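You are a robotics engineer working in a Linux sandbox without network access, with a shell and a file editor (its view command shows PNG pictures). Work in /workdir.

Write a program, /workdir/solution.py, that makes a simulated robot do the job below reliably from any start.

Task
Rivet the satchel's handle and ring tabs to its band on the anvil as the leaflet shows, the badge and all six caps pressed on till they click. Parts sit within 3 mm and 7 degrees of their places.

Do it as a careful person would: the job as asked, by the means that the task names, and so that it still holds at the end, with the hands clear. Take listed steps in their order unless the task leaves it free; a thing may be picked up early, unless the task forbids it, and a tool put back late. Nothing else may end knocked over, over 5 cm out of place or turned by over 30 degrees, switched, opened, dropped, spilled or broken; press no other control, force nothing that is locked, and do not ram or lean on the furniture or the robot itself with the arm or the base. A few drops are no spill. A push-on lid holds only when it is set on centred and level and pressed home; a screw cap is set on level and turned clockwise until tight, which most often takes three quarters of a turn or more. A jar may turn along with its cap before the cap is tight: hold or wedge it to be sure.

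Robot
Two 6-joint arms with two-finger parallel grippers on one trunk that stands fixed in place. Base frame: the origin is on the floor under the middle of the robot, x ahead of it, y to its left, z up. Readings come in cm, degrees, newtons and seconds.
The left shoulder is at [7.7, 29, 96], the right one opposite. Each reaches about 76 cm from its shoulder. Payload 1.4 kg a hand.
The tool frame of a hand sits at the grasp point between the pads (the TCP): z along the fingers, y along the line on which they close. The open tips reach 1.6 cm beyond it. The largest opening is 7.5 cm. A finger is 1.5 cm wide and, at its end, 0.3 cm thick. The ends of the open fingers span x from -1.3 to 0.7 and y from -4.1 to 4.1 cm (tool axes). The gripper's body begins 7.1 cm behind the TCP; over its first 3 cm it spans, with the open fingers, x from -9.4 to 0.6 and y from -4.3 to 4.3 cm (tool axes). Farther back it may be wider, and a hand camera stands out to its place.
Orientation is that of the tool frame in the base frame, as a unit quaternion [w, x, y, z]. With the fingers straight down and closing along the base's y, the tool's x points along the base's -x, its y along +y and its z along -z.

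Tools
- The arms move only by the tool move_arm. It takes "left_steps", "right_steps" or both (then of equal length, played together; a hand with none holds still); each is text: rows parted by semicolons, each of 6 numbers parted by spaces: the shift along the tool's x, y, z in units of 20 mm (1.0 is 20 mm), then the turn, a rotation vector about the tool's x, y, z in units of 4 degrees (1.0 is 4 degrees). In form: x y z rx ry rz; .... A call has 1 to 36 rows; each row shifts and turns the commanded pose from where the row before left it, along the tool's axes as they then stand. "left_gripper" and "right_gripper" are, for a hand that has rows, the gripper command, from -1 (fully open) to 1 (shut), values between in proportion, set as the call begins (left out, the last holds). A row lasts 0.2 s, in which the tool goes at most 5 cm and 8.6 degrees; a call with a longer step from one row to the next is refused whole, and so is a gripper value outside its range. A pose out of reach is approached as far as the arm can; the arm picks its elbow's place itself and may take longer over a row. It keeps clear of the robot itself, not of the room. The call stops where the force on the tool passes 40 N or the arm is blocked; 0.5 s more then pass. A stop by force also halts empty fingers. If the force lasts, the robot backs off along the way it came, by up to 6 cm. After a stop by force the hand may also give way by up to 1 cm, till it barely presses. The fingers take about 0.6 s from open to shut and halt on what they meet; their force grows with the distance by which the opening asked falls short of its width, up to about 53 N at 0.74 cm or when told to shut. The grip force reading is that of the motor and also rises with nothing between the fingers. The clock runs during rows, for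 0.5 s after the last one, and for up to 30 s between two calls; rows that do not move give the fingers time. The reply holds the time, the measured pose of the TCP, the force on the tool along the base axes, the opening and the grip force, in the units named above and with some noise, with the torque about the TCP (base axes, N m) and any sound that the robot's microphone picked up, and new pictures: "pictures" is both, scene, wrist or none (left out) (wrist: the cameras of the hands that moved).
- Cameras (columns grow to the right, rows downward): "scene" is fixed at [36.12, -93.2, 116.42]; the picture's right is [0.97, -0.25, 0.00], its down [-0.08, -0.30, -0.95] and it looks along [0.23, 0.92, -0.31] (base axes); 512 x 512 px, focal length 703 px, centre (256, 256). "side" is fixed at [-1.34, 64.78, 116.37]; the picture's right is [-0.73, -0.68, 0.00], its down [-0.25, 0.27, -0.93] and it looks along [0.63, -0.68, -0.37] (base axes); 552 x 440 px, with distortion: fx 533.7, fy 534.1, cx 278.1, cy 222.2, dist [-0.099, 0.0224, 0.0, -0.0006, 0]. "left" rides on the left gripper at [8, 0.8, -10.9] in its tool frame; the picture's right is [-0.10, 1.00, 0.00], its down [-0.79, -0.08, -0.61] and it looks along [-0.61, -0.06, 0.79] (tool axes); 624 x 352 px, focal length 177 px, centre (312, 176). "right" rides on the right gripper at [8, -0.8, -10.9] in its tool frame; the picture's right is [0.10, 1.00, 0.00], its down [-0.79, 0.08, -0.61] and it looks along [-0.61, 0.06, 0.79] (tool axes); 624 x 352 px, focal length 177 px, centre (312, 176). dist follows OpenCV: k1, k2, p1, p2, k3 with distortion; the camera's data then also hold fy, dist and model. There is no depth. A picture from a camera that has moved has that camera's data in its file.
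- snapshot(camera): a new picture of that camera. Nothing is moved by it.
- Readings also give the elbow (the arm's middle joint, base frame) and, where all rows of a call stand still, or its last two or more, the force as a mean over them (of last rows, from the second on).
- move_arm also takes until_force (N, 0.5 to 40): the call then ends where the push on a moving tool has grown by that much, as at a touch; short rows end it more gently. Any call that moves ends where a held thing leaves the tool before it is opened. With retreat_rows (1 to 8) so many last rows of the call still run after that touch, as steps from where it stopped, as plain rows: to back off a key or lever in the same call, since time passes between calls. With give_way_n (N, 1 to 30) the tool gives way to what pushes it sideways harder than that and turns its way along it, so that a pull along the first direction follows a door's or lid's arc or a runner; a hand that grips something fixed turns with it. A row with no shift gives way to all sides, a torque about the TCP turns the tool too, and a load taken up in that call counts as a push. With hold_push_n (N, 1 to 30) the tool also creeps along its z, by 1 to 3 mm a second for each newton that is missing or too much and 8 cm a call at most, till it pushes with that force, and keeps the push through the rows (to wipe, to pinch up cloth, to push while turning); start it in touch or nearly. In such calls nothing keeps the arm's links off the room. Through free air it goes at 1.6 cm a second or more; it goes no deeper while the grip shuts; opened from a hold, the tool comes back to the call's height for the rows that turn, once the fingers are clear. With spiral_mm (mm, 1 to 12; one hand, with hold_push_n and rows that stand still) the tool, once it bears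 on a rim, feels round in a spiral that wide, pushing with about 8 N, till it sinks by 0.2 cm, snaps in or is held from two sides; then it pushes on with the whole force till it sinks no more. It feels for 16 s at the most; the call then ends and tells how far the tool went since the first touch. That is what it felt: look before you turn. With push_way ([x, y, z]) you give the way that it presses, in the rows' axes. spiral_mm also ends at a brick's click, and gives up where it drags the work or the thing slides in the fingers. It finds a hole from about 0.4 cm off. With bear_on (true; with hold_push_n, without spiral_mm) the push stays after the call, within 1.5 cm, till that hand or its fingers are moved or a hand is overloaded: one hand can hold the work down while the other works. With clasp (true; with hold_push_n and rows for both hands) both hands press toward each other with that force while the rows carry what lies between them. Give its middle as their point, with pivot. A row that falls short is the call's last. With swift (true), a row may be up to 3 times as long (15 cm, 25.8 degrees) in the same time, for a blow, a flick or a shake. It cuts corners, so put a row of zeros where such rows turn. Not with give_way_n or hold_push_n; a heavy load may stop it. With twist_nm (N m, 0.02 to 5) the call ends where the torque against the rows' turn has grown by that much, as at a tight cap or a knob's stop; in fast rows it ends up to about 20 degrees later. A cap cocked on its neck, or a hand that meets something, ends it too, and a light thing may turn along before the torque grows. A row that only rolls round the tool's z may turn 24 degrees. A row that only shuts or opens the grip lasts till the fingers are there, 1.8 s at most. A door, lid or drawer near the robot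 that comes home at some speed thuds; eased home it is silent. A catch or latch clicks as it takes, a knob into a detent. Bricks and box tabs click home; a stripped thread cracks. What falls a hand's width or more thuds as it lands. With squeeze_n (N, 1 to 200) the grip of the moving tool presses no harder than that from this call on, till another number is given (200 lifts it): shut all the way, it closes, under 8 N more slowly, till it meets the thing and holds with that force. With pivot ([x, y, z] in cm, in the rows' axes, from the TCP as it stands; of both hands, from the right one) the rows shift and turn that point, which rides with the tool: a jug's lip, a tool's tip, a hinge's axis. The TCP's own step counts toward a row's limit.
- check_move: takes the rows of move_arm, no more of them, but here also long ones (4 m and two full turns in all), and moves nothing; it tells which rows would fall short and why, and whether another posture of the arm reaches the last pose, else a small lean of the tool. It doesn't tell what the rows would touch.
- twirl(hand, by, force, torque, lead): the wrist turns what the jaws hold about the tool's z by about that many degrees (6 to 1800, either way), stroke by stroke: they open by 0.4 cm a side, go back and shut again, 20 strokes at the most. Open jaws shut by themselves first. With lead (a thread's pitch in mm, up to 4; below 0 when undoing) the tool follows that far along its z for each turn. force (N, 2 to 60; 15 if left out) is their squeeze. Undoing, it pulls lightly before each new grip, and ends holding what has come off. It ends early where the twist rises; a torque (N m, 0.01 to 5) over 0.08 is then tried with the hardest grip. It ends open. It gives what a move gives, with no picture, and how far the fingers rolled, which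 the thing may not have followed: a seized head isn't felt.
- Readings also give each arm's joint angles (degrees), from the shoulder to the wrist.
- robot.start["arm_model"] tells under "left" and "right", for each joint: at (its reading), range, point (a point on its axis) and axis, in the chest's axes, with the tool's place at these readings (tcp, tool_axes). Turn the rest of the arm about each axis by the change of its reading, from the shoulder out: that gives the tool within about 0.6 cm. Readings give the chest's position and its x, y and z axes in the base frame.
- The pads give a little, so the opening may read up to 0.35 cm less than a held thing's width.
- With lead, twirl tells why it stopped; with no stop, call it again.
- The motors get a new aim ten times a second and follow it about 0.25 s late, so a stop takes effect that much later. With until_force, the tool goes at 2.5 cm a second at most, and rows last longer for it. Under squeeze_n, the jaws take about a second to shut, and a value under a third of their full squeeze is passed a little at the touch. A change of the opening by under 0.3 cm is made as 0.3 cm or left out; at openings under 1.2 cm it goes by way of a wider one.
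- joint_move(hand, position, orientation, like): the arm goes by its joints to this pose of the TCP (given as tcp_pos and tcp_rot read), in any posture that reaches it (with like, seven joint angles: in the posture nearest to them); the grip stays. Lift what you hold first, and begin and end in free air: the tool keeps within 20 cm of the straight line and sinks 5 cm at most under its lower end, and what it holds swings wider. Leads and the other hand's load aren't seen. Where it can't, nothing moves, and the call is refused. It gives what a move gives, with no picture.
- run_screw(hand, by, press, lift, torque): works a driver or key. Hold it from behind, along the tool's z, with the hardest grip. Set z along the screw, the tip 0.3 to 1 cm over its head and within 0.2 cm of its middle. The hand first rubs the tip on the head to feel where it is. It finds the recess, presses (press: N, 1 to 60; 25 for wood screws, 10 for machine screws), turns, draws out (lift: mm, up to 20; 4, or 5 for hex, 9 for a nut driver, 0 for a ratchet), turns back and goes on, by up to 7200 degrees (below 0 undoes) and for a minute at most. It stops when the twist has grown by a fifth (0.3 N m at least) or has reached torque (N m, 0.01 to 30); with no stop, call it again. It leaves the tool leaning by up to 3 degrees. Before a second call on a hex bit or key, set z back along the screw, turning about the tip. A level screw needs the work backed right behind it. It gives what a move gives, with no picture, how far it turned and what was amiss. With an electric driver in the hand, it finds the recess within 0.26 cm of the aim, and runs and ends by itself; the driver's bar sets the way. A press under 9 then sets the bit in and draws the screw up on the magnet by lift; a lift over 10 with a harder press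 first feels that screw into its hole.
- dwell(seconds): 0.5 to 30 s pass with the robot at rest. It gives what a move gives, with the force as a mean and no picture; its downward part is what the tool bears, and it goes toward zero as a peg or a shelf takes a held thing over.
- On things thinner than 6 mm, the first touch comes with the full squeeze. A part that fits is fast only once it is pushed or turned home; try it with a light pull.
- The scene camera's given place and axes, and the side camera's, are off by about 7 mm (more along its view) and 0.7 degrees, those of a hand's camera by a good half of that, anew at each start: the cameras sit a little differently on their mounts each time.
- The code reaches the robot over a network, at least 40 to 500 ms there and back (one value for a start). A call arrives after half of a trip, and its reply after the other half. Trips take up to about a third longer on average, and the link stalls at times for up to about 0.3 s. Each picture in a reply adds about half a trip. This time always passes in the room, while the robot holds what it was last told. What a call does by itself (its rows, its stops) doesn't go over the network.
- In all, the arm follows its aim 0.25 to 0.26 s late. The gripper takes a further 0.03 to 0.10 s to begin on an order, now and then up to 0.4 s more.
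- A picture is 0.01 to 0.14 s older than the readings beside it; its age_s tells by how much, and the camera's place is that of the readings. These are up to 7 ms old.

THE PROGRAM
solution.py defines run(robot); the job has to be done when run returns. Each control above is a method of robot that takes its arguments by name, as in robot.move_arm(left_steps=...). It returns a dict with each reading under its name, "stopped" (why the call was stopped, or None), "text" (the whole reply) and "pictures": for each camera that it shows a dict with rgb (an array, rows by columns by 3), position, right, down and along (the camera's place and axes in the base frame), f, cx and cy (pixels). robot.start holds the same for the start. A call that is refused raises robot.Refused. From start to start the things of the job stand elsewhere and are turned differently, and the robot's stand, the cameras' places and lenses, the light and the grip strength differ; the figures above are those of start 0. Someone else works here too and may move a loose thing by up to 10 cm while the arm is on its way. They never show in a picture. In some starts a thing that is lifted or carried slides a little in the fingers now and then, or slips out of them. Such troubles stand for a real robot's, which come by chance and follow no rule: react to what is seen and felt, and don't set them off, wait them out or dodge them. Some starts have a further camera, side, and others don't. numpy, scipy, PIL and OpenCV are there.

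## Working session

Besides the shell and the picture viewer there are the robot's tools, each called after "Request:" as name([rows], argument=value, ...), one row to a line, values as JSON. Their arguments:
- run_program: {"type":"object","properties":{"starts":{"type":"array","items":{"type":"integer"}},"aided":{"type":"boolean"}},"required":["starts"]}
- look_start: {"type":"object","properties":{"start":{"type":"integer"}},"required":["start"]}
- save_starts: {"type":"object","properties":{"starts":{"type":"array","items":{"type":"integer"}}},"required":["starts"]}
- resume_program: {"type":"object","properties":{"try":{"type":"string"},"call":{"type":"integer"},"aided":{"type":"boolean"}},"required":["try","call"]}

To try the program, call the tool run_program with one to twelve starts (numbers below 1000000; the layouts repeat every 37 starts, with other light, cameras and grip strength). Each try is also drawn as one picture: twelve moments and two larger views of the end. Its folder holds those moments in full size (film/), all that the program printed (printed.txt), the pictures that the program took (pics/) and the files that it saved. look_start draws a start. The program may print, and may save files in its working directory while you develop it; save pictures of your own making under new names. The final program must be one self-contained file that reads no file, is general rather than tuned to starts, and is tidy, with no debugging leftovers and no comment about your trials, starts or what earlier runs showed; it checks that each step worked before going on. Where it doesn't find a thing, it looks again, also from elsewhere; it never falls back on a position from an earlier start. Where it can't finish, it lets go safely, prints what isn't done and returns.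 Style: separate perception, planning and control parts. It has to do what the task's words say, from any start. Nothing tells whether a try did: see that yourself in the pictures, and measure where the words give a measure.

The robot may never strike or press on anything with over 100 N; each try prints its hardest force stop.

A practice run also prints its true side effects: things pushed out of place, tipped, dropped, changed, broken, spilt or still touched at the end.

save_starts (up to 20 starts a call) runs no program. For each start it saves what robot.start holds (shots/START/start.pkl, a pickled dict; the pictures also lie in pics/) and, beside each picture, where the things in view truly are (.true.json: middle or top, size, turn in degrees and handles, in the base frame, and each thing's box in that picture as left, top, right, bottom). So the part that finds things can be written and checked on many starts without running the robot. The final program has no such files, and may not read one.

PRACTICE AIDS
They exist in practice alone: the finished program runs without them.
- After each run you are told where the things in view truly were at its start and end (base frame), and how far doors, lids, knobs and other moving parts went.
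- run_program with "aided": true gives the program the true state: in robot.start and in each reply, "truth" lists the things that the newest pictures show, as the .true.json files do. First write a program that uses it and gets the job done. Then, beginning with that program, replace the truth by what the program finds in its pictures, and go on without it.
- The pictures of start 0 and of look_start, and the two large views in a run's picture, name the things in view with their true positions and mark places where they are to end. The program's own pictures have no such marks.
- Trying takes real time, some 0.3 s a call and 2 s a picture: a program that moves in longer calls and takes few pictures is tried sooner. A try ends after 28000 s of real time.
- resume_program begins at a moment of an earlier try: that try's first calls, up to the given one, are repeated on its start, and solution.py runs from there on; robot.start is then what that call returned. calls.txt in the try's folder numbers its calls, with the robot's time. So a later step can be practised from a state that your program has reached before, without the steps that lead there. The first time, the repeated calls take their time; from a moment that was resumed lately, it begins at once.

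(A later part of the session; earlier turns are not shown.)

```bash
cd /workdir && cat src/50_*.py
```

```text
class Astray(Trouble):
    """Parts are not where, or not what, they were thought to be."""

    def __init__(self, bodies, place):
        super().__init__("a %s is not where it should be" % bodies[0].shape.name)
        self.bodies, self.place = bodies, place


class Hands:
    """Takes parts up and sets them down, with the pictures guiding the arms."""

    SQUEEZE, FIRM_SQUEEZE, TOUCH = 30, 50, 3.6  # the forces of grips and of a dab, in N
    PRESSES = (20, 25, 29, 33, 36, 39)

    def __init__(self, robot):
        self.arms = {hand: Arm(robot, hand) for hand in ("right", "left")}
        self.arm = self.arms["left"]
        self.scene = self.planner = self.watch = None
        self.held = self.transfer = self.width = None
        self.first_hold = self.hold = None  # the held part's pose in the tool frame: at first, and since it last slid

    @property
    def snaps(self):
        return sum(arm.snaps for arm in self.arms.values())

    def headroom(self):
        """The height above which the way is free, and the corners of the hand and its load."""
        floor = TABLE + 10 if self.scene is None else self.scene.top() + 2
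        load = [apply(self.held.pose, self.held.shape.corners)] if self.held else []
        return floor, np.vstack([gripper(LOOKING).corners, *load])

    def go(self, target, **options):
        self.arm.travel(target, *self.headroom(), **options)

    def park(self):
        self.go(station(self.arm.eye, *PARKED))

    def use(self, eye):
        """Makes this eye's arm the working one, and takes the other out of its way."""
        if self.arm.eye is not eye:
            self.park()
        self.arm = self.arms[eye.hand]
        return self.arm

    def can_go(self, eye, *targets):
        return self.use(eye).can_travel(targets, *self.headroom())

    def first_possible(self, transfers):
        """The first of the transfers that the robot would let its arm make, or None."""
        refused = []
        for transfer in itertools.takewhile(lambda _: len(refused) < 40, itertools.islice(transfers, 400)):
            targets = np.array([transfer.start, transfer.goal]) @ transfer.grasp.fingers
            if all(eye is not transfer.eye or abs(targets - other)[:, :3, :3].max() > 0.2
                   or abs(targets - other).max() > 3 for eye, other in refused):
                if self.can_go(transfer.eye, *targets):
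                    return transfer
                refused.append((transfer.eye, targets))
        return None

    def tour(self):
        """Views of the whole table from well above it."""
        views = []
        for arm in self.arms.values():
            self.use(arm.eye)
            for stop in TOUR:
                self.go(station(arm.eye, *stop), rest=4, opening=7.5, look=True)
                views.append(arm.view())
        return views

    def see(self, trust=1.0):
        view = self.watch.add(self.arm.view())
        self.arm.drift = self.arm.drift + trust * (view.slack - self.arm.drift)
        keep(view, self)  #D
        return view

    def visit(self, target, unsure=(), **options):
        """Goes to the target and has a first look from there."""
        self.go(target, look=True, **options)
        self.watch = Watch(self.scene, unsure)
        return self.see()

    def look_round(self, place, count, unsure=(), along=0 * Z):
        """Up to so many near views of a place, from different sides, or else along a direction."""
        views, self.watch = [], Watch(self.scene, unsure)
        for _ in range(count):
            options = heapq.merge(*(self.planner.view_poses(arm.eye, place, views, along, 3 * (arm is not self.arm))
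                                    for arm in self.arms.values()), key=lambda option: option[0])
            for _, eye, target in itertools.islice(options, 30):
                if self.can_go(eye, target):
                    self.go(target, opening=LOOKING, look=True)
                    views.append(self.see())
                    break
        return views

    def pick(self, body, transfer):
        arm, grasp = self.use(transfer.eye), transfer.grasp
        body.pose = transfer.start

        def above(height):
            return shifted(body.pose @ grasp.fingers, height * Z)

        def gap():
            return clearance(gripper(round(grasp.opening, 1)), above(0), self.scene.standing(body))

        planned_gap = gap()
        views = [self.visit(above(3), [body], opening=grasp.opening)]
        refind(body, views, self.scene.bodies())
        if body.shape in ROUND: print('  gold %.2f' % gold_match(body, views), describe(reidentify(body, views, self.scene.standing(body))))  #D
        print(' seen', twist_between(transfer.start, body.pose), body.fits, TR(arm, body))  #D
        if belies(views[0], body, self.scene.bodies(), 7 if body.shape.radius < 5 else -1):
            raise Astray([body], transfer.start[:3, 3])
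        arm.reach(above(2), 1)
        arm.reach(above(1.2), 0.6, look=True)
        views.append(self.see())
        refine(body, views, self.scene.bodies(), (2, 1.5))
        if gap() < min(0.05, planned_gap - 0.08):
            raise Trouble("there is no room for the fingers at the %s" % body.shape.name)
        arm.reach(above(0.5), 0.5)
        arm.reach(above(0), 0.4)
        miss = arm.settle(above(0), 0.12)
        print(' at grasp err', twist_between(above(0), arm.fingers), arm.force)  #D
        if miss > 0.5:
            raise Astray([body], body.place)
        self.shut_on(body, grasp)
        self.transfer = transfer
        arm.lift(2.5)
        self.check_grip()

    def shut_on(self, body, grasp):
        """Shuts the fingers on a part and finds how it sits between them."""
        arm = self.arm
        squeeze = self.FIRM_SQUEEZE if body.shape is HANDLE else self.SQUEEZE
        arm.grip(0, squeeze, look=True)
        if body.shape is POST and arm.opening > grasp.width + 0.3:  # on the head instead of the shaft
            print(' shut on head', arm.opening)  #D
            arm.grip(grasp.opening)
            arm.lift(0.7)
            arm.grip(0, squeeze, look=True)
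        print(' shut w %.2f of %.2f' % (arm.opening, grasp.width), said(arm))  #D
        view, stood = self.see(), body.pose
        held = inverse(view.fingers) @ stood
        body.pose, body.holder = shifted(held, -apply(held, grasp.point_in_part)[1] * Y), arm.eye
        track_shutting(body, view, self.scene.bodies())
        print('  in hand', twist_between(held, body.pose), 'w', self.arm.opening, terr(self.arm, body, view))  #D
        if not 0.75 * grasp.width - 0.1 < arm.opening < grasp.width + 0.3 or belies(view, body, self.scene.bodies(), 40):
            body.pose, body.holder = stood, None
            arm.grip(grasp.opening)
            raise Astray([body], body.place)
        if body in self.scene.loose:
            body.berth = stood
        self.held, self.first_hold, self.hold, self.width = body, body.pose, body.pose, arm.opening

    def check_grip(self):
        """Makes sure that the part is still between the fingers."""
        if self.arm.opening < 0.5 * self.width:
            body, self.held = self.held, None
            print('LOST', body.shape.name, self.arm.opening, self.arm.fingers[:3, 3], said(self.arm), TR(self.arm, body))  #D
            raise Astray([body], self.arm.fingers[:3, 3])

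    def check_hold(self, view):
        """Finds how the part sits between the fingers now."""
        self.check_grip()
        body = self.held
        body.pose = self.hold
        track(body, view, self.scene.bodies(), self.first_hold)
        print('  in hand', body.fits, twist_between(self.hold, body.pose), 'w', self.arm.opening, terr(self.arm, body, view))  #D
        if norm(apply(body.pose, body.shape.outermost) - apply(self.hold, body.shape.outermost)).max() > 0.15:
            self.hold = body.pose

    def carrying(self, goal):
        """The pose of the fingers that brings the held part to the goal."""
        body, transfer = self.held, self.transfer
        fingers = goal @ inverse(body.pose)
        if body.shape in ROUND:
            spin = turn_of(transfer.goal @ transfer.grasp.fingers @ inverse(fingers)) @ goal[:3, 2]
            fingers = goal @ pose(turn=spin * Z) @ inverse(body.pose)
        return fingers

    def carry(self, aside=0 * Z):
        """Brings the held part to well above its goal."""
        self.check_hold(self.visit(self.carrying(shifted(self.transfer.goal, 3 * Z + aside))))

    def come_down(self, goal, height):
        """Brings the held part down to this height over goal() in short steps, learning the arm's lag."""
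        for step, extra in enumerate((1.0, 0.6, 0.3, 0.0)):
            self.arm.reach(self.carrying(shifted(goal(), (height + extra) * Z)), max(1 / (step + 1), 0.4), look=step == 2)
            if step == 2:
                self.check_hold(self.see())

    def dab(self, goal, gain, sink=0.0):
        """Sets the held part down lightly at the goal, or as much lower as it may sink, and learns
        this share of the miss; tells whether the part came to rest there. A post or cap hides its
        place, so only the other parts are looked at."""
        arm, target, look = self.arm, self.carrying(goal), self.held.shape not in ROUND
        smooth = arm.touch(shifted(target, -sink * Z), goal[:3, 3], self.TOUCH - 4.5 * sink, 0.3 + sink, look=look)
        self.check_grip()
        miss = twist_between(target, arm.fingers)
        arm.allow_for(gain * miss * smooth)
        if not smooth:
            print('   KICK', said(arm))  #D
            arm.lift(2.5)
            return False
        if look:
            self.watch = Watch(self.scene)
            self.check_hold(self.see(0.5))
        print('   dab', miss[:3], 'seen', twist_between(goal, (VV[-1] if look else arm).fingers @ self.held.pose), 'h %.2f' % self.height(), arm.force.round(1), *said(arm))  #D
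        return norm(miss[:2]) < 0.6

    def seen_pose(self):
        """The pose of the held part in the latest picture."""
        return outer_frame(self.watch.views[-1], self.held)

    def height(self):
        """How high the held part is by the joints' readings alone, which tell small changes best."""
        return apply(self.arm.eye.fingers(self.arm.joints), self.hold[:3, 3])[2]

    def count_level(self, level):
        """Counts the held part as slid along the line of sight until it is at this height; a picture
        tells least how far off it is."""
        fingers, body = self.arm.fingers, self.held
        rise = level - apply(fingers, body.place)[2]
        ray = unit(apply(fingers, body.place) - (fingers @ inverse(self.arm.eye.grip))[:3, 3])
        shift = ray * np.clip(rise, -0.6, 0.6) * ray[2] / (ray[2] ** 2 + 0.17)
        self.hold = body.pose = shifted(body.pose, (*shift[:2], rise) @ fingers[:3, :3])
        print('   levelled', shift, terr(self.arm, self.held, VV[-1]))  #D

    def feel_round(self, entry, sink, has_entered, first):
        """Dabs along a stretch of a spiral round entry(); tells whether the held part has entered."""
        for attempt in range(first, first + 8):
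            offset = 0.035 * np.sqrt(attempt) * np.array([np.cos(2.4 * attempt), np.sin(2.4 * attempt), 0])
            if not self.dab(shifted(entry(), offset), max(0.25, 0.6 / (1 + 0.5 * (attempt - first))), sink):
                break
            if has_entered():
                print('  DABS', self.held.shape.name, self.arm.hand, attempt + 1)  #D
                return True
        return False

    def thread(self, entry, ends):
        """Feels for the posts' tips at entry() until these ends of the held part are well over them."""
        def has_entered():
            errors = apply(self.arm.fingers @ self.held.pose, ends) - apply(entry(), ends)
            print('    ends', errors.ravel())  #D
            if ends.any() and norm(twist_between(self.first_hold, self.hold)[3:]) > 12:
                raise Trouble("the %s has turned between the fingers" % self.held.shape.name)
            return errors[:, 2].max() < -0.25

        for first in range(0, 32, 8):
            self.come_down(entry, 0.4)
            if self.feel_round(entry, 0.45, has_entered, first):
                return
        raise Trouble("the %s does not go over its posts" % self.held.shape.name)

    def insert(self, entry, depth, enough):
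        """Feels for entry(), a hole of this depth, until the held part sinks by enough. If the hole
        is shallow, a dab beside it tells first how high the part stands when it has missed."""
        def has_entered():
            misses.append(self.height())
            aside = norm((self.seen_pose() - entry())[:2, 3]) if self.held.shape is BADGE else 0
            return enough < np.median(misses[:-1]) - misses[-1] < 2 * depth and aside < 0.13

        place, shallow = entry()[:3, 3], depth < 0.3
        outward = unit((place - self.arm.kinematics.base) * [1, 1, 0])
        beside = 0.45 * shallow * outward * (1 if outward @ (self.scene.anvil.place - place) > 0.5 else -1)
        for first in range(0, 32, 8):
            self.come_down(lambda: shifted(entry(), beside), 0.4)
            if shallow:
                if not self.dab(shifted(entry(), beside), 0.6):
                    continue
                self.count_level(place[2])
            misses = [self.height() + place[2] - apply(self.arm.fingers, self.held.place)[2]]
            if self.feel_round(entry, depth + 0.05, has_entered, first):
                return
        raise Trouble("the %s does not go into its place" % self.held.shape.name)

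    def press_held(self):
        """Presses the held part on where it stands, harder each time; tells whether it has snapped."""
        arm = self.arm
        target = arm.fingers
        for force in self.PRESSES:
            snapped = arm.press(target, apply(target, self.held.place), force)
            moved = twist_between(target, arm.fingers)
            if snapped or arm.reply["stopped"] or norm(moved[:3]) > 0.5:
                break
        print('  SNAPHELD', self.held.shape.name, snapped, force, 'tilt %.0f' % angle_between(target[:3, 2], -Z), 'r %.0f' % norm((target[:3, 3] - arm.kinematics.base)[:2]), 'w', arm.opening, moved)  #D
        return snapped

    def let_go(self):
        arm, body = self.arm, self.held
        body.pose, body.holder, self.held = arm.fingers @ body.pose, None, None
        arm.reach(shifted(arm.fingers, 0.1 * Z), opening=self.width + 0.9, rest=3)
        arm.lift(3)

    def set_down(self):
        """Lets the held part go at its goal, where that needs no fitting."""
        body, goal = self.held, self.transfer.goal
        self.come_down(lambda: goal, 0.1)
        self.arm.settle(self.carrying(shifted(goal, 0.05 * Z)), 0.4, 0.06, 4)
        self.let_go()
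        body.pose = levelled(body.pose, goal)

    def press_home(self, body):
        """Presses on a part with the fingertips, harder each time; tells whether it has snapped."""
        push = self.first_possible(self.planner.transfers(body.pose, [body.pose], pushes_on(body.shape),
                                                          self.scene.standing(body)))
        if push is None:
            raise Trouble("no hand gets at the %s" % body.shape.name)
        arm = self.arm
        print('PUSH', plan_text(body, push), 'r %.0f' % norm((body.place - arm.kinematics.base)[:2]))  #D

        def above(height):
            return shifted(push.goal @ push.grasp.fingers, body.place - push.goal[:3, 3] + height * Z)

        self.visit(above(2.5), opening=0.35, squeeze_n=200)
        for step, height in enumerate((1.6, 1.1, 0.7)):
            arm.reach(above(height), 1 / (step + 1), look=step == 1)
            if step == 1:
                self.see()
        top = body.place + body.shape.corners[:, 2].max() * Z
        for _ in range(6):
            arm.touch(above(0), top, self.TOUCH)
            error = twist_between(above(0), arm.fingers)
            print('   on top', error[:3], arm.force, arm.opening)  #D
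            if norm(error[:2]) < 0.15:
                break
            arm.allow_for(0.5 * error)
        if norm(error[:3]) > 0.45 or arm.opening > 0.8:
            raise Trouble("the fingertips do not get onto the %s" % body.shape.name)
        target = shifted(above(0), error[:3])
        for force in self.PRESSES:
            snapped = arm.press(target, top, force)
            if snapped or arm.reply["stopped"] or norm(twist_between(target, arm.fingers)[:3]) > 0.35:
                break
        print('  SNAP', body.shape.name, snapped, force)  #D
        arm.lift(2.5)
        return snapped
```

```bash
cd /workdir && cat src/60_*.py
```

```text
# =============================================================================================
# The job
# =============================================================================================

POST_TIP = POST_LENGTH - DIMPLE_DEPTH  # above the anvil's top

# How far a part sinks unforced when it has found its place, and how much of that proves it.
SINKINGS = {POST: (DIMPLE_DEPTH, 0.11), BADGE: (0.16, 0.07), CAP: (0.4, 0.2)}


class Unreachable(Trouble):
    """No hand gets at a part."""


class Job:
    """Fills the slots in the leaflet's order, and checks each step before the next."""

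    PATIENCE = 14  # tries and recoveries for one step

    def __init__(self, robot):
        self.hands = Hands(robot)
        self.snaps = 0  # how many had been heard when the last step was done
        self.steps = leaflet_steps()
        self.slots = [slot for step in self.steps for slot in step]
        self.scene = self.planner = None

    # ---- Knowing where the parts are

    def survey(self):
        views = self.hands.tour()
        self.scene = self.hands.scene = read_scene(views)
        self.planner = self.hands.planner = Planner(self.scene, [arm.eye for arm in self.hands.arms.values()])
        for place in self.planner.sweep_places():
            views += self.hands.look_round(self.planner.lookout(place), 2)
        self.scene.hints = []
        self.take_stock(views)
        recalibrate(self.scene, views)
        dump(dict(sc=self.scene, V=views), 'survey.pkl'); stock(self)  #D
        self.search(self.scene.anvil.place)

    def take_stock(self, views):
        """Looks in the views for all the missing parts, and closely at the doubtful ones."""
        plan = Plan(views, self.scene.bench, [self.scene.anvil, *self.scene.placed])
        find_missing_parts(self.scene, plan)
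        for _ in range(3):
            find_missing_rivets(self.scene, plan)
            if not self.scene.doubtful():
                break
            for body in self.scene.doubtful():
                self.examine(body)

    def search(self, place):
        """Looks for the missing parts, first round a place and then farther off, until all are found."""
        scene = self.scene
        places = [place, *sorted(self.planner.sweep_places(), key=lambda other: norm(other - place))]
        views, visited = [], []
        while places and len(visited) < 12 and not scene.complete():
            hints = [hint for hint in scene.hints if all(norm((hint - spot)[:2]) > 4 for spot in visited)]
            visited.append(hints[0] if hints else places.pop(0))
            views += self.hands.look_round(self.planner.lookout(visited[-1]), 3)
            if views:
                self.take_stock(views)
        if not scene.complete():
            self.take_stock(views + self.hands.tour())
        for body in sorted(scene.ghosts, key=scene.ghosts.get, reverse=True):
            if scene.ghosts[body] > 0.4 and scene.missing(body.shape):
                scene.loose.append(body)
        scene.hints, scene.ghosts = [], {}
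        stock(self)  #D

    def examine(self, body):
        """Looks closely at a loose post or cap, to be sure what it is and how it lies; tells whether it is there."""
        blockers = self.scene.standing(body)
        views = self.hands.look_round(body.middle, 3, [body])
        score, found = reidentify(body, views, blockers) if views else (min(body.certainty, 1), body)
        if score > 0.4 and found.shape is CAP and 35 < tilt_of(found.pose) < 140 and all(
                bore_shows(view, found) < 0.4 for view in views):
            views += self.hands.look_round(found.middle, 1, [body], found.pose[:3, 2])
            score, found = reidentify(found, views, blockers)
        print('EXAMINED', describe((min(body.certainty, 9), body)), '->', describe((score, found)), len(views), TR(self.hands.arm, found), 'call', self.hands.arm.robot.n)  #D
        self.scene.forget(body)
        if score > 0.7:
            self.scene.loose.append(found)
        else:
            self.scene.ghosts.update({body: 0, found: score})
        return score > 0.7

    # ---- Moving the parts

    def relay(self, body, transfers):
        """Moves a part to another place on the table."""
        transfer = self.hands.first_possible(transfers)
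        if transfer is None:
            raise Unreachable("no hand gets at a %s" % body.shape.name)
        print('RELAY', plan_text(body, transfer), 'tilt %.0f -> %.0f' % (tilt_of(body.pose), tilt_of(transfer.goal)))  #D
        self.hands.pick(body, transfer)
        self.release_slot(body)
        self.deposit()

    def deposit(self):
        """Sets the held part down at its goal on the table, and sees how it has come to rest."""
        body = self.hands.held
        self.hands.carry()
        self.hands.set_down()
        if body.shape in ROUND and not self.examine(body):
            self.search(body.place)

    def put_away(self):
        """Lays the held part aside."""
        hands, transfer = self.hands, self.hands.transfer
        hands.check_grip()
        self.release_slot(hands.held)
        options = self.planner.returns(hands.held, transfer.start, [transfer.grasp])
        transfer.goal = transfer.start
        hands.transfer = hands.first_possible(option for option in options if option.eye is transfer.eye) or transfer
        self.deposit()

    def release_slot(self, body):
        """Counts a part as loose."""
        self.scene.forget(body)
        self.scene.loose.append(body)
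        for slot in self.slots:
            if slot.part is body:
                slot.part, slot.done = None, False

    def shift(self, body, attempt=0):
        """Stands a fallen part up, or moves an upright one to where it gets to its slots more easily."""
        goals = [goal for slot in self.slots if slot.shape is body.shape and not slot.done for goal in slot.goals(self.scene)]
        fallen = tilt_of(body.pose) > 35
        self.relay(body, self.planner.rightings(body, 5 + 8 * attempt) if fallen else self.planner.stopovers(body, goals))

    def free(self, body, attempt):
        """Shifts a part or, if no hand gets at it, the nearest other one that may be in the way."""
        others = [other for other in self.scene.loose if other.shape in (*ROUND, *TALL) and other is not body]
        others.sort(key=lambda other: norm(apply(other.pose, other.shape.edges) - body.place).min())
        for each in [body, *others[:3]]:
            with contextlib.suppress(Unreachable):
                return self.shift(each, attempt)
        raise Trouble("no hand gets at a %s" % body.shape.name)

    def make_way(self):
        """Moves the tabs and caps that would be hard to get at later, as far as that can be done now."""
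        finished = [Body(slot.shape, slot.goals(self.scene)[0]) for slot in self.slots if slot.shape in (BAND, *TALL)]
        passed = []
        for _ in range(24):
            body = next((body for body in self.scene.loose if body.shape in (TAB, CAP) and body not in passed), None)
            if body is None:
                return
            passed.append(body)
            if self.planner.needs_moving(body, finished):
                with contextlib.suppress(Unreachable):
                    self.shift(body)

    def take_for(self, slot):
        """Takes up the part that suits the slot best, after moving it about if need be."""
        goals = slot.goals(self.scene)
        for attempt in range(7):
            parts = [slot.part] if slot.part else [body for body in self.scene.loose if body.shape is slot.shape]
            upright = [body for body in parts if tilt_of(body.pose) <= 35]
            if not parts:
                self.search(self.scene.anvil.place)
            elif not upright:
                self.free(parts[0], attempt)
            else:
                costs = self.planner.prospects([body.pose for body in upright], goals, grasps_of(slot.shape))
                upright = [upright[k] for k in np.argsort(costs)[:3]]
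                options = heapq.merge(*(self.planner.deliveries(body, goals) for body in upright), key=lambda t: t.cost)
                transfer = self.hands.first_possible(options)
                if transfer is None or transfer.cost > (30 if slot.shape is BADGE else 9):
                    stopover = next(self.planner.stopovers(upright[0], goals), None)
                    if transfer is None or attempt < 2 and stopover and stopover.cost + 4 < transfer.cost:
                        self.free(upright[0], attempt)
                        continue
                body = next(body for body in upright if body.pose is transfer.start)
                print('PLAN', str(slot)[4:25], plan_text(body, transfer))  #D
                self.hands.pick(body, transfer)
                return self.release_slot(body)
        raise Trouble("no %s can be taken up" % slot.shape.name)

    def fit(self, slot):
        """Puts the held part in its slot and lets it go."""
        hands, body, anvil = self.hands, self.hands.held, self.scene.anvil.pose

        def above(height):
            return lambda: shifted(slot.home(self.scene, hands.transfer.goal), height * Z)

        hands.carry(-2.5 * anvil[:3, 1] * (slot.shape in (STRIP, BAND)))
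        if slot.shape in SINKINGS:
            depth, enough = SINKINGS[slot.shape]
            hands.insert(above(depth), depth, enough)
            if slot.shape is CAP:
                hands.press_held()
        else:
            hands.thread(above(POST_TIP - slot.height), slot.ends)
            hands.arm.reach(hands.carrying(above({STRIP: 0.6, BAND: 0.4}.get(slot.shape, 0.1))()))
        hands.let_go()
        self.scene.loose.remove(body)
        self.scene.placed.append(body)
        slot.part = body

    # ---- Checking

    def look_at(self, slots):
        """Near views of the parts of neighbouring slots, or of both ends of a long one."""
        middle = np.mean([slot.along for slot in slots])
        places = [(middle, 3)] if slots[0].shape.radius < 5 else [(-9.6, 2), (9.6, 2)]
        views = [view for along, count in places for view in self.hands.look_round(
            self.scene.on_anvil(along, slots[0].height + 0.5)[:3, 3], count, [slot.part for slot in slots])]
        if not views:
            raise Trouble("%s cannot be looked at" % slots[0])
        return views

    def inspect(self, slots, views):
        """Returns those of the slots whose parts do not sit well."""
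        homes = [slot.home(self.scene, slot.part.pose) for slot in slots]
        for slot, home in zip(slots, homes):
            slot.part.pose = home
        askew, lost = [], []
        for slot, home in zip(slots, homes):
            there = measure(slot.part, home, views, self.scene.bodies())
            print(' RESULT', str(slot)[4:25], 'q %.2f' % slot.part.match, twist_between(home, slot.part.pose), TR(self.hands.arm, slot.part), 'call', self.hands.arm.robot.n)  #D
            if not there:
                lost.append(slot.part)
            elif sits_well(slot.part, home, slot.ends):
                measure_level(slot.part, home, views, self.scene.bodies())
            else:
                askew.append(slot)
        if lost:
            raise Astray(lost, homes[0][:3, 3])
        return askew

    def posts_stand(self, slot, views):
        """Whether all the posts show through the holes of this slot's part."""
        posts = [anchor.part for anchor in slot.anchors]
        for post in posts:
            measure_level(post, post.pose, views, self.scene.bodies())
        print(' POSTS', [gleams(post, views) for post in posts])  #D
        return all(gleams(post, views) for post in posts)

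    # ---- The steps

    def fill_slots(self, slots):
        for slot in slots:
            self.take_for(slot)
            self.fit(slot)

    def check(self, slots):
        """Tells whether the parts of a step are right; mends those that are not."""
        first = slots[0]
        if first.proud and self.hands.snaps > self.snaps:
            return True
        views = self.look_at(slots)
        askew = self.inspect(slots, views)
        if first.shape is STRIP and (askew or not self.posts_stand(first, views)):
            self.relay(first.part, self.planner.returns(first.part, first.part.pose, grasps_of(STRIP)))
            raise Trouble("the strip does not go over the posts")
        self.fill_slots(askew)
        return not askew and (not first.proud or self.hands.press_home(first.part))

    def try_step(self, slots):
        if slots is self.steps[0] or slots[0].shape in (STRIP, HANDLE):
            self.make_way()
        self.fill_slots([slot for slot in slots if slot.part is None])
        if self.check(slots):
            self.snaps = self.hands.snaps
            for slot in slots:
                slot.done = True
                if slot.proud:
                    slot.part.pose = shifted(slot.home(self.scene, slot.part.pose), -slot.proud * Z)
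            print('STEP DONE', slots[0], 'call', self.hands.arm.robot.n, 'real %.0f' % (_time.time() - T0))  #D

    def recover(self, trouble):
        """Frees the hand, finds what has gone astray, and has bare posts checked again."""
        print('TROUBLE', trouble, 'call', self.hands.arm.robot.n)  #D
        self.hands.arm.lift(3)
        if isinstance(trouble, Astray):
            for body in trouble.bodies:
                self.release_slot(body)
                self.scene.forget(body)
        if self.hands.held:
            self.put_away()
        if not any(slot.shape is STRIP and slot.part for slot in self.slots):
            for slot in self.slots:
                slot.done = False
        if isinstance(trouble, Astray):
            self.search(trouble.place)

    def work(self):
        self.survey()
        trouble, setbacks = None, collections.Counter()
        while not all(slot.done for slot in self.slots):
            step = next(step for step in self.steps if not all(slot.done for slot in step))
            try:
                if trouble:
                    self.recover(trouble)
                else:
                    self.try_step(step)
                trouble = None
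            except Trouble as new:
                trouble = new
            setbacks[step[0]] += not step[0].done
            if setbacks[step[0]] > self.PATIENCE:
                raise trouble or Trouble("%s does not stay in its place" % step[0])

    def leave(self):
        """Lets go of what is held and takes the hands away."""
        for _ in range(3):
            with contextlib.suppress(Trouble):
                self.hands.arm.lift(3)
                if self.hands.held:
                    self.put_away()
                return self.hands.park()


def run(robot):
    robot = Recorder(robot)  #D
    job = Job(robot)
    try:
        job.work()
    except Trouble as trouble:
        print("Stopped: %s." % trouble)
    except Exception: print(_tb.format_exc())  #D
    dump(dict(job=job), 'end.pkl')  #D
    job.leave()
    for slot in job.slots:
        if not slot.done:
            print("Not done: %s." % slot)
```

```bash
cd /workdir && cat src/20_*.py src/22_*.py
```

```text
# =============================================================================================
# Perception
# =============================================================================================

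TABLE = 74.0
FINGER_END = 1.6


class Eye:
    """The camera of one hand, and what is known of how its true pose differs from the read one.

    The differences are joint offsets, the joints' sag under the arm's weight, the camera's seat
    on its mount, and a shift of the whole arm.
    """

    SPREAD = np.r_[0.4, 0.8, 0.7, 2, 1.5, 2.5, 0.04, 0.07, 0.3, 0.5, [0.08] * 3, [0.2] * 3, 1, 0.4, 0.4]
    SAG = np.array([0.06, 0.08, 0.3, 0.7])  # degrees per N m

    def __init__(self, hand, start):
        self.hand = hand
        self.kinematics = Kinematics(hand, start["chest position"])
        self.grip = inverse(read_camera(start["pictures"][hand])) @ read_tool(start, hand)  # in the camera's axes
        self.errors = np.zeros(len(self.SPREAD))
        self.lash = np.zeros(6)  # how far the joints trail their motors at present
        self.bench, self.white = pose((45, 0, TABLE)), None  # where to take the table's colour, and the last one

    def bend(self, joints):
        """How far the true joint angles are from the read ones."""
        sag = (self.SAG + self.errors[6:10]) * self.kinematics.loads(joints)[1:5]
        return self.errors[:6] + np.r_[0, sag, 0]

    def seat(self):
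        return inverse(self.grip) @ pose(self.errors[10:13], self.errors[13:16])

    def camera(self, joints, slack=0):
        """The true camera pose, and how it is nudged by each joint and by each of the errors."""
        tool, axes, points = self.kinematics.chain(joints + self.bend(joints) + slack)
        camera = tool @ self.seat()
        by_joint = np.c_[np.radians(np.cross(axes, camera[:3, 3] - points)), axes].T
        by_sag = by_joint[:, 1:5] * self.kinematics.loads(joints)[1:5]
        by_errors = np.c_[by_joint, by_sag, np.kron(np.eye(2), camera[:3, :3]), np.eye(6, 3)]
        return shifted(camera, self.errors[16:]), by_joint, by_errors

    def fingers(self, joints):
        """The true pose of the fingers at these joint readings."""
        tool = self.kinematics.tool(joints + self.bend(joints))
        return shifted(tool @ self.seat() @ self.grip, self.errors[16:])

    def joints_for(self, fingers):
        """The joint readings at which the fingers truly have this pose."""
        tool = shifted(fingers, -self.errors[16:]) @ inverse(self.seat() @ self.grip)
        true = self.kinematics.joints(tool)
        return true - self.bend(true - self.errors[:6])


def read_tool(reply, hand):
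    turn = Rotation.from_quat(np.roll(reply[hand + "_tcp_rot"], -1))
    return pose(reply[hand + "_tcp_pos"], turn.as_rotvec(degrees=True))


def read_camera(picture):
    axes = np.column_stack([picture["right"], picture["down"], picture["along"]])
    return pose(picture["position"], turn_of(axes))


def hull(points):
    return cv2.convexHull(np.asarray(points, np.float32), returnPoints=False)[:, 0]


def fill(mask, outline, value=1):
    corners = np.round(np.clip(outline, -2000, 2000) * 16).astype(np.int32)
    cv2.fillConvexPoly(mask, corners[hull(outline)], value, shift=4)


def finger_solids(opening):
    """The two fingers in the tool frame, each as a stack of convex pieces."""
    # height above the tip, x of the slanted edge, y of the inner and of the outer face
    sections = [(0, -0.52, 0.0, 0.27), (2.64, -2.77, 0.07, 0.75), (5, -5.03, 0.27, 1.74),
                (6.4, -9.4, 0.3, 2.1), (8.7, -9.4, 0.3, 2.5)]
    return [np.array([(x, side * (opening / 2 + y), FINGER_END - height)
                      for height, edge, *faces in pair for x in (edge, 0.7) for y in faces])
            for pair in zip(sections, sections[1:]) for side in (-1, 1)]


class View:
    """One picture of a hand camera, white-balanced on the table."""

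    SLACK = np.array([0.07, 0.04, 0.06, 0.06, 0.07, 0.07])  # how far the joints may be from the model

    def __init__(self, eye, reply):
        picture = reply["pictures"][eye.hand]
        self.eye = eye
        self.focal = picture["f"]
        self.centre = np.array([picture["cx"], picture["cy"]]) - 0.5
        self.opening = reply[eye.hand + "_grip_width"]
        self.joints = eye.kinematics.joints(read_tool(reply, eye.hand)) + eye.lash
        self.slack = np.zeros(6)
        self.update()
        self.raw = picture["rgb"]
        self.balance()

    def balance(self):
        self.clear = self.beside_gripper()
        self.white = self.table_colour()

    def update(self):
        self.camera, self.by_slack, self.by_errors = self.eye.camera(self.joints, self.slack)

    @property
    def fingers(self):
        return self.camera @ self.eye.grip

    def pixels(self, seen):
        """The pixels of points given in the camera's axes."""
        return seen[..., :2] / np.maximum(seen[..., 2:], 0.5) * self.focal + self.centre

    def project(self, points):
        return self.pixels(apply(inverse(self.camera), points))

    def rays(self, pixels):
        flat = (np.asarray(pixels) - self.centre) / self.focal
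        return np.concatenate([flat, np.ones_like(flat[..., :1])], -1) @ self.camera[:3, :3].T

    def on_level(self, pixels, level):
        """The points at this height that the pixels show."""
        rays = self.rays(pixels)
        depth = (level - self.camera[2, 3]) / np.minimum(rays[..., 2:], -1e-3)
        return self.camera[:3, 3] + rays * depth

    def scale(self, points):
        """Pixels per cm at these points."""
        return self.focal / np.maximum((points - self.camera[:3, 3]) @ self.camera[:3, 2], 0.5)

    def beside_gripper(self, margin=2):
        mask = np.zeros(self.raw.shape[:2], np.uint8)
        body = np.array(list(itertools.product((-9.4, 0.7), (-4.6, 4.6), (-6.8, -10.0))))
        for solid in finger_solids(self.opening) + [body]:
            fill(mask, self.pixels(apply(self.eye.grip, solid)))
        return 1 - cv2.dilate(mask, np.ones((2 * margin + 1,) * 2, np.uint8))

    def table_colour(self):
        """The commonest greyish colour where the table should be."""
        rows, columns = np.nonzero(self.clear[::4, ::4])
        spots = apply(inverse(self.eye.bench), self.on_level(np.c_[columns, rows] * 4.0, TABLE))
        colours = self.raw[rows * 4, columns * 4].astype(np.float32) + 1
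        tint = np.log(colours[:, 2] / colours[:, 0])
        keep = np.all(abs(spots - 5 * Y) < (21, 35, np.inf), 1) & (abs(tint - 0.12) < 0.2) & (colours[:, 1] > 55)
        if keep.sum() < 50:
            return np.full(3, 130, np.float32) if self.eye.white is None else self.eye.white
        self.eye.white = np.median(colours[keep], 0)
        return self.eye.white

    def plain(self):
        """The picture without thin light lines, such as stitches."""
        return cv2.morphologyEx(self.raw, cv2.MORPH_OPEN, cv2.getStructuringElement(cv2.MORPH_ELLIPSE, (5, 5)))

    def values(self, name, pixels, stitched=False):
        return channel(sample(self.plain if stitched else self.raw, pixels) / self.white, name)

    def shows(self, points):
        return sample(self.clear, self.project(points), cv2.INTER_NEAREST) > 0


def channel(colours, name):
    """White-balanced colours as "rgb", "grey", "red", "gold" or "brass"; the table is 1 or 0.
    Gold tells the metal from leather best, and brass puts its outline most truly."""
    red, green, blue = np.moveaxis(colours, -1, 0)
    if name == "grey":
        return (red + green + blue) / 3
    if name == "red":
        return (red - green) / (red + green + 0.15)
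    if name == "gold":
        return 2 * ((green - blue) / (green + blue + 0.15) - 1.2 * channel(colours, "red"))
    if name == "brass":
        return (1.5 * green - 0.5 * red - blue) / (channel(colours, "grey") + 0.25)
    return colours


def sample(image, pixels, method=cv2.INTER_LINEAR):
    """The image's values at pixels of any array shape; zero outside it."""
    flat = np.asarray(pixels, np.float32).reshape(-1, 2)
    padded = np.resize(flat, (len(flat) // 512 + 1, 512, 2)) if len(flat) else np.zeros((1, 1, 2), np.float32)
    values = cv2.remap(image, padded, None, method).reshape(-1, *image.shape[2:])
    return values[:len(flat)].reshape(np.shape(pixels)[:-1] + image.shape[2:])


class Body:
    """A rigid thing: its shape, its pose, and how far that may be from a first guess."""

    def __init__(self, shape, guess, spread=(0,) * 6):
        self.shape = shape
        self.pose = guess.copy()
        self.holder = None  # the eye of the hand that holds it; the pose is then in the tool frame
        self.berth = None  # where it last stood as a loose part
        self.certainty = np.inf  # how well a post or cap matched, until it has been looked at closely
        self.expect(spread)

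    def expect(self, spread, about=None):
        """Takes the pose as the guess; the spread is along and round the axes of this frame, if one is given."""
        about = pose(self.place) if about is None else about
        lever = np.radians(np.cross(about[:3, 3] - self.place, np.eye(3)))
        moves = np.kron(np.eye(2), about[:3, :3].T) @ np.block([[np.eye(3), lever], [np.zeros((3, 3)), np.eye(3)]])
        self.guess, self.weights = self.pose.copy(), moves.T @ np.diag(np.maximum(spread, 1e-4) ** -2.0) @ moves

    @property
    def place(self):
        return self.pose[:3, 3]

    @property
    def middle(self):
        return apply(self.pose, self.shape.middle)

    @property
    def top(self):
        return apply(self.pose, self.shape.outermost)[:, 2].max()


class Sighting:
    """Where points of a body were found in a view, each measured along one picture direction;
    the noise of those that were not found is infinite."""

    def __init__(self, view, body, points, directions, pixels, noise):
        self.view, self.body, self.points, self.directions = view, body, points, directions
        self.offsets = np.sum(directions * pixels, 1)
        self.noise = np.broadcast_to(noise, len(points))

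    def linearise(self):
        """The misfit in pixels and its slopes by nudges of the camera and of the body."""
        view, body = self.view, self.body
        outer = view.fingers if body.holder is view.eye else np.eye(4)
        world = apply(outer @ body.pose, self.points)
        seen = apply(inverse(view.camera), world)
        misfit = np.sum(self.directions * view.pixels(seen), 1) - self.offsets
        depth = np.maximum(seen[:, 2:], 0.5)
        along = -np.sum(self.directions * seen[:, :2], 1, keepdims=True) / depth
        slope = (np.c_[self.directions, along] * view.focal / depth) @ view.camera[:3, :3].T
        by_camera = -np.c_[slope, np.radians(np.cross(world - view.camera[:3, 3], slope))]
        slope = slope @ outer[:3, :3]
        by_body = np.c_[slope, np.radians(np.cross(self.points @ body.pose[:3, :3].T, slope))]
        return misfit, by_camera * (body.holder is not view.eye), by_body

    def hits(self):
        """Which of the points were found where the body's pose puts them."""
        return np.isfinite(self.noise) & (abs(self.linearise()[0]) < 1)


def adjust(sightings, bodies=(), views=(), eyes=(), tolerance=1.0, rounds=2):
    """Moves the given bodies, views and eyes to fit the sightings."""
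    slots, size = {}, 0
    for item in (*bodies, *views, *eyes):
        width = len(Eye.SPREAD) if item in eyes else 6
        slots[item], size = np.arange(size, size + width), size + width
    prior = block_diag(*(body.weights for body in bodies), *[np.diag(View.SLACK ** -2.0)] * len(views),
                       *[np.diag(Eye.SPREAD ** -2.0)] * len(eyes))
    for _ in range(rounds):
        normal = prior.copy()
        gradient = prior @ np.concatenate([twist_between(b.guess, b.pose) for b in bodies]
                                          + [v.slack for v in views] + [e.errors for e in eyes])
        for sighting in sightings:
            view = sighting.view
            misfit, by_camera, by_body = sighting.linearise()
            blocks = [(slots[item], slope) for item, slope in (
                (sighting.body, by_body), (view, by_camera @ view.by_slack),
                (view.eye, by_camera @ view.by_errors)) if item in slots]
            if blocks:
                index, slope = np.concatenate([b[0] for b in blocks]), np.hstack([b[1] for b in blocks])
                weight = sighting.noise ** -2.0 / (1 + (misfit / tolerance) ** 2)
                normal[np.ix_(index, index)] += slope.T @ (slope * weight[:, None])
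                gradient[index] += slope.T @ (weight * misfit)
        step = -np.linalg.solve(normal, gradient)
        for body in bodies:
            body.pose = nudged(body.pose, step[slots[body]])
        for eye in eyes:
            eye.errors = eye.errors + step[slots[eye]]
        for view in views:
            view.slack = view.slack + step[slots[view]]
            view.update()


def gold_spots(view):
    """The middles of the gold patches that are about as big as a post or a cap."""
    gold = cv2.GaussianBlur(channel(view.raw / view.white, "gold"), (0, 0), 0.9)
    count, labels, boxes, _ = cv2.connectedComponentsWithStats((gold > 0.14).astype(np.uint8))
    spots = []
    for label in range(1, count):
        left, top, width, height, area = boxes[label]
        if area < 5 or max(width, height) > 60 or min(left, top) < 2:
            continue
        window = np.s_[top - 2:top + height + 2, left - 2:left + width + 2]
        if view.clear[window].shape != (height + 4, width + 4) or not view.clear[window].all():
            continue
        patch = gold[window] * (labels[window] == label)
        weight = np.clip(patch / patch.max() * 2.5 - 0.5, 0, 1)
        rows, columns = np.indices(weight.shape)
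        pixel = np.array([np.sum(weight * columns), np.sum(weight * rows)]) / weight.sum()
        pixel += [left - 2, top - 2]
        place = view.on_level(pixel, TABLE + 0.5)
        area = weight.sum() / view.scale(place) ** 2 / norm(view.rays(pixel))
        if patch.max() > 0.2 and 0.35 < area < 2.0 and 12 < place[0] < 82 and abs(place[1]) < 60:
            spots.append(pixel)
    return np.reshape(spots, (-1, 2))


def match_patterns(seen, known, reach):
    """Pairs points of two plane patterns that differ by a small shift, turn and scale."""
    seen, known = seen[:, 0] + 1j * seen[:, 1], known[:, 0] + 1j * known[:, 1]
    best, pairs = 0, []
    for a, b in zip(*np.nonzero(abs(seen[:, None] - known) < reach)):
        for scale, turn in itertools.product((0.92, 1, 1.08), np.radians(np.linspace(-1.2, 1.2, 7) * reach)):
            gaps = abs(((seen - seen[a]) * scale * np.exp(1j * turn) + known[b])[:, None] - known)
            score = np.exp(-(gaps.min(1) / 1.2) ** 2).sum()
            if score > best:
                best = score
                pairs = [(i, j) for i, j in enumerate(gaps.argmin(1))
                         if gaps[i, j] < 1.5 and gaps[:, j].argmin() == i]
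    return pairs if len(pairs) >= 3 else []


def calibrate_on_spots(views):
    """Finds the eyes' errors from how the small gold parts line up between views."""
    def sight(view, body, pixel):
        return Sighting(view, body, np.zeros((2, 3)), np.eye(2), np.array([pixel] * 2), 0.5)

    marks, sightings, done = [], [], []
    for view in views:
        view.update()
        pixels = gold_spots(view)
        known = sum(other.eye is view.eye for other in done)
        done.append(view)
        eyes = list({other.eye: 0 for other in done})
        pairs = []
        if marks and len(pixels):
            pairs = match_patterns(view.on_level(pixels, TABLE + 0.5), np.array([m.place for m in marks]),
                                   8.0 if known < 2 else 3.0)
        if pairs:
            adjust(sightings + [sight(view, marks[j], pixels[i]) for i, j in pairs], marks, done, eyes, 4.0, 4)
        for pixel in pixels:
            gaps = [norm(view.project(mark.place) - pixel) for mark in marks]
            if not gaps or min(gaps) > 3 + 0.4 * view.scale(view.on_level(pixel, TABLE)):
                marks.append(Body(None, pose(view.on_level(pixel, TABLE + 0.45)), (5, 5, 0.3, 0, 0, 0)))
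                gaps.append(0)
            sightings.append(sight(view, marks[np.argmin(gaps)], pixel))
        adjust(sightings, marks, done, eyes, 1.0, 2)
    adjust(sightings, marks, done, eyes, 0.7, 4)
    return marks, sightings


# The things of the job, each with its origin in the middle of its underside.
POST_PLACES = np.array([-12.1, -9.6, -7.5, 7.5, 9.6, 12.1])  # along the anvil
ANVIL_PLATE, ANVIL_TOP, BLOCK_TOP, RACK_TOP, STAND_TOP = 0.8, 2.6, 1.2, 2.0, 1.4
DIMPLE_DEPTH, POST_HEAD, POST_LENGTH, PIN_LENGTH = 0.2, 0.15, 1.55, 0.3
STRIP_THICKNESS, BAND_THICKNESS, FOOT_THICKNESS = 0.15, 0.3, 0.35
RING = 1.58  # from a tab's hole, which is its origin, to its ring

ANVIL = Shape("anvil", [
    Piece(prism(rectangle(14.87, 3.19, 0.1), 0, 0.6), DARK),
    Piece(prism(rectangle(14.09, 1.12), 0.6, 2.5)),
    Piece(prism(rectangle(14.09, 1.12, 0.15), 2.5), LIGHT, solid=False),
    *(Piece(prism(circle(0.36, x, y), 0.9), LIGHT, solid=False) for x in (-13.6, 13.6) for y in (-2.2, 2.2))])
BLOCK = Shape("rivet block", [Piece(prism(rectangle(6, 8, 0.2), 0, BLOCK_TOP), RED)])
RACK = Shape("rack", [
    Piece(prism(rectangle(8.9, 6.5), 0, 0.55), RED),
    *(Piece(prism(rectangle(0.45, 6.2) + (x, 0), 0.55, RACK_TOP), ANY) for x in (-5.55, 5.55))])
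STAND = Shape("badge stand", [
    Piece(prism(rectangle(2.41, 1.81), 0, 0.37), RED), Piece(prism(rectangle(0.6, 0.5), 0.37, STAND_TOP))])
STRIP = Shape("strip", [
    Piece(prism(rectangle(13.4, 1.39, 0.6), 0, STRIP_THICKNESS), ANY),
    *holes(POST_PLACES, 0.285, STRIP_THICKNESS, ANY)])
BAND = Shape("band", [
    Piece(prism(rectangle(14.2, 2.03, 1.05), 0, BAND_THICKNESS), TAN),
    *holes(POST_PLACES, 0.28, BAND_THICKNESS, DARK), *holes((-1.1, 1.1), 0.2, BAND_THICKNESS, DARK)])
BADGE = Shape("badge", [
    Piece(np.vstack([prism(circle(1, count=24) * (1.98, 0.89), 0, 0.38), prism(circle(1, count=24) * (1.7, 0.7), 0.55)])),
    Piece(prism(circle(1, count=4) * (1.33, 0.525), 0.56), DARK, solid=False),
    *(Piece(prism(circle(0.12, x, count=6), -PIN_LENGTH, 0)) for x in (-1.1, 1.1))])
POST = Shape("post", [
    Piece(turned((0.53, 0), (0.53, POST_HEAD)), GOLD),
    Piece(turned((0.18, 0.05), (0.18, 1.36), (0.11, POST_LENGTH)), GOLD)])
CAP = Shape("cap", [Piece(turned((0.57, 0), (0.57, 0.65), (0.48, 0.8), (0.3, 0.89), (0.05, 0.93)), GOLD)])
ROUND = (POST, CAP)


def handle_pieces():
    run = np.linspace(-1, 1, 15)
    swell = np.cos(run * np.pi / 2)
    path = np.c_[6.26 * run + 0.49 * np.sin(run * np.pi), 4.46 * swell]
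    feet = [Piece(prism(rectangle(2.49, 1.17, 0.6) + (x, 0), 0, FOOT_THICKNESS), BROWN) for x in (-8.09, 8.09)]
    return [*feet, *holes(POST_PLACES[1:5], 0.28, FOOT_THICKNESS, ANY), *tube(path, 0.475 + 0.385 * swell, BROWN)]


def tab_pieces():
    bow = np.radians(np.linspace(0, 180, 9))
    path = np.vstack([(1.33, 0.41), np.c_[1.33 * np.cos(bow), 1.53 + 1.3 * np.sin(bow)], (-1.33, 0.41)])
    ring = [Piece(apply(pose(RING * X, 90 * Z), piece.corners), GOLD) for piece in tube(path, [0.17] * 11, GOLD)]
    roll = Piece(apply(pose((RING, 0, 0.43), 90 * X), prism(circle(0.43), -1, 1)), BROWN)
    plate = Piece(prism(rectangle(1.26, 1.0, 0.4) + (0.34, 0), 0, FOOT_THICKNESS), BROWN)
    return [plate, *holes([0], 0.28, FOOT_THICKNESS, ANY), roll, *ring]


TALL = HANDLE, TAB = Shape("handle", handle_pieces()), Shape("ring tab", tab_pieces())


@functools.cache
def gripper(opening, with_camera=True):
    """The gripper in the tool frame."""
    body = list(itertools.product((-9.4, 1.0), (-4.6, 4.6), (-7.1, -16)))
    camera = list(itertools.product((7.6, 10.0), (-2.0, 2.0), (-10.4, -13.6)))
    return Shape("gripper", [Piece(corners) for corners in finger_solids(opening) + [body] + [camera] * with_camera])


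def filled(hand):
    """A gripper with the room between its fingers counted as part of it."""
    *fingers, body, camera = hand.pieces
    return Shape(hand.name, [Piece(np.vstack([a.corners, b.corners])) for a, b in zip(fingers[::2], fingers[1::2])]
                 + [body, camera])


LOOKING = 5.0  # the opening of a hand that only looks
LOOKING_HAND = filled(gripper(LOOKING))
```

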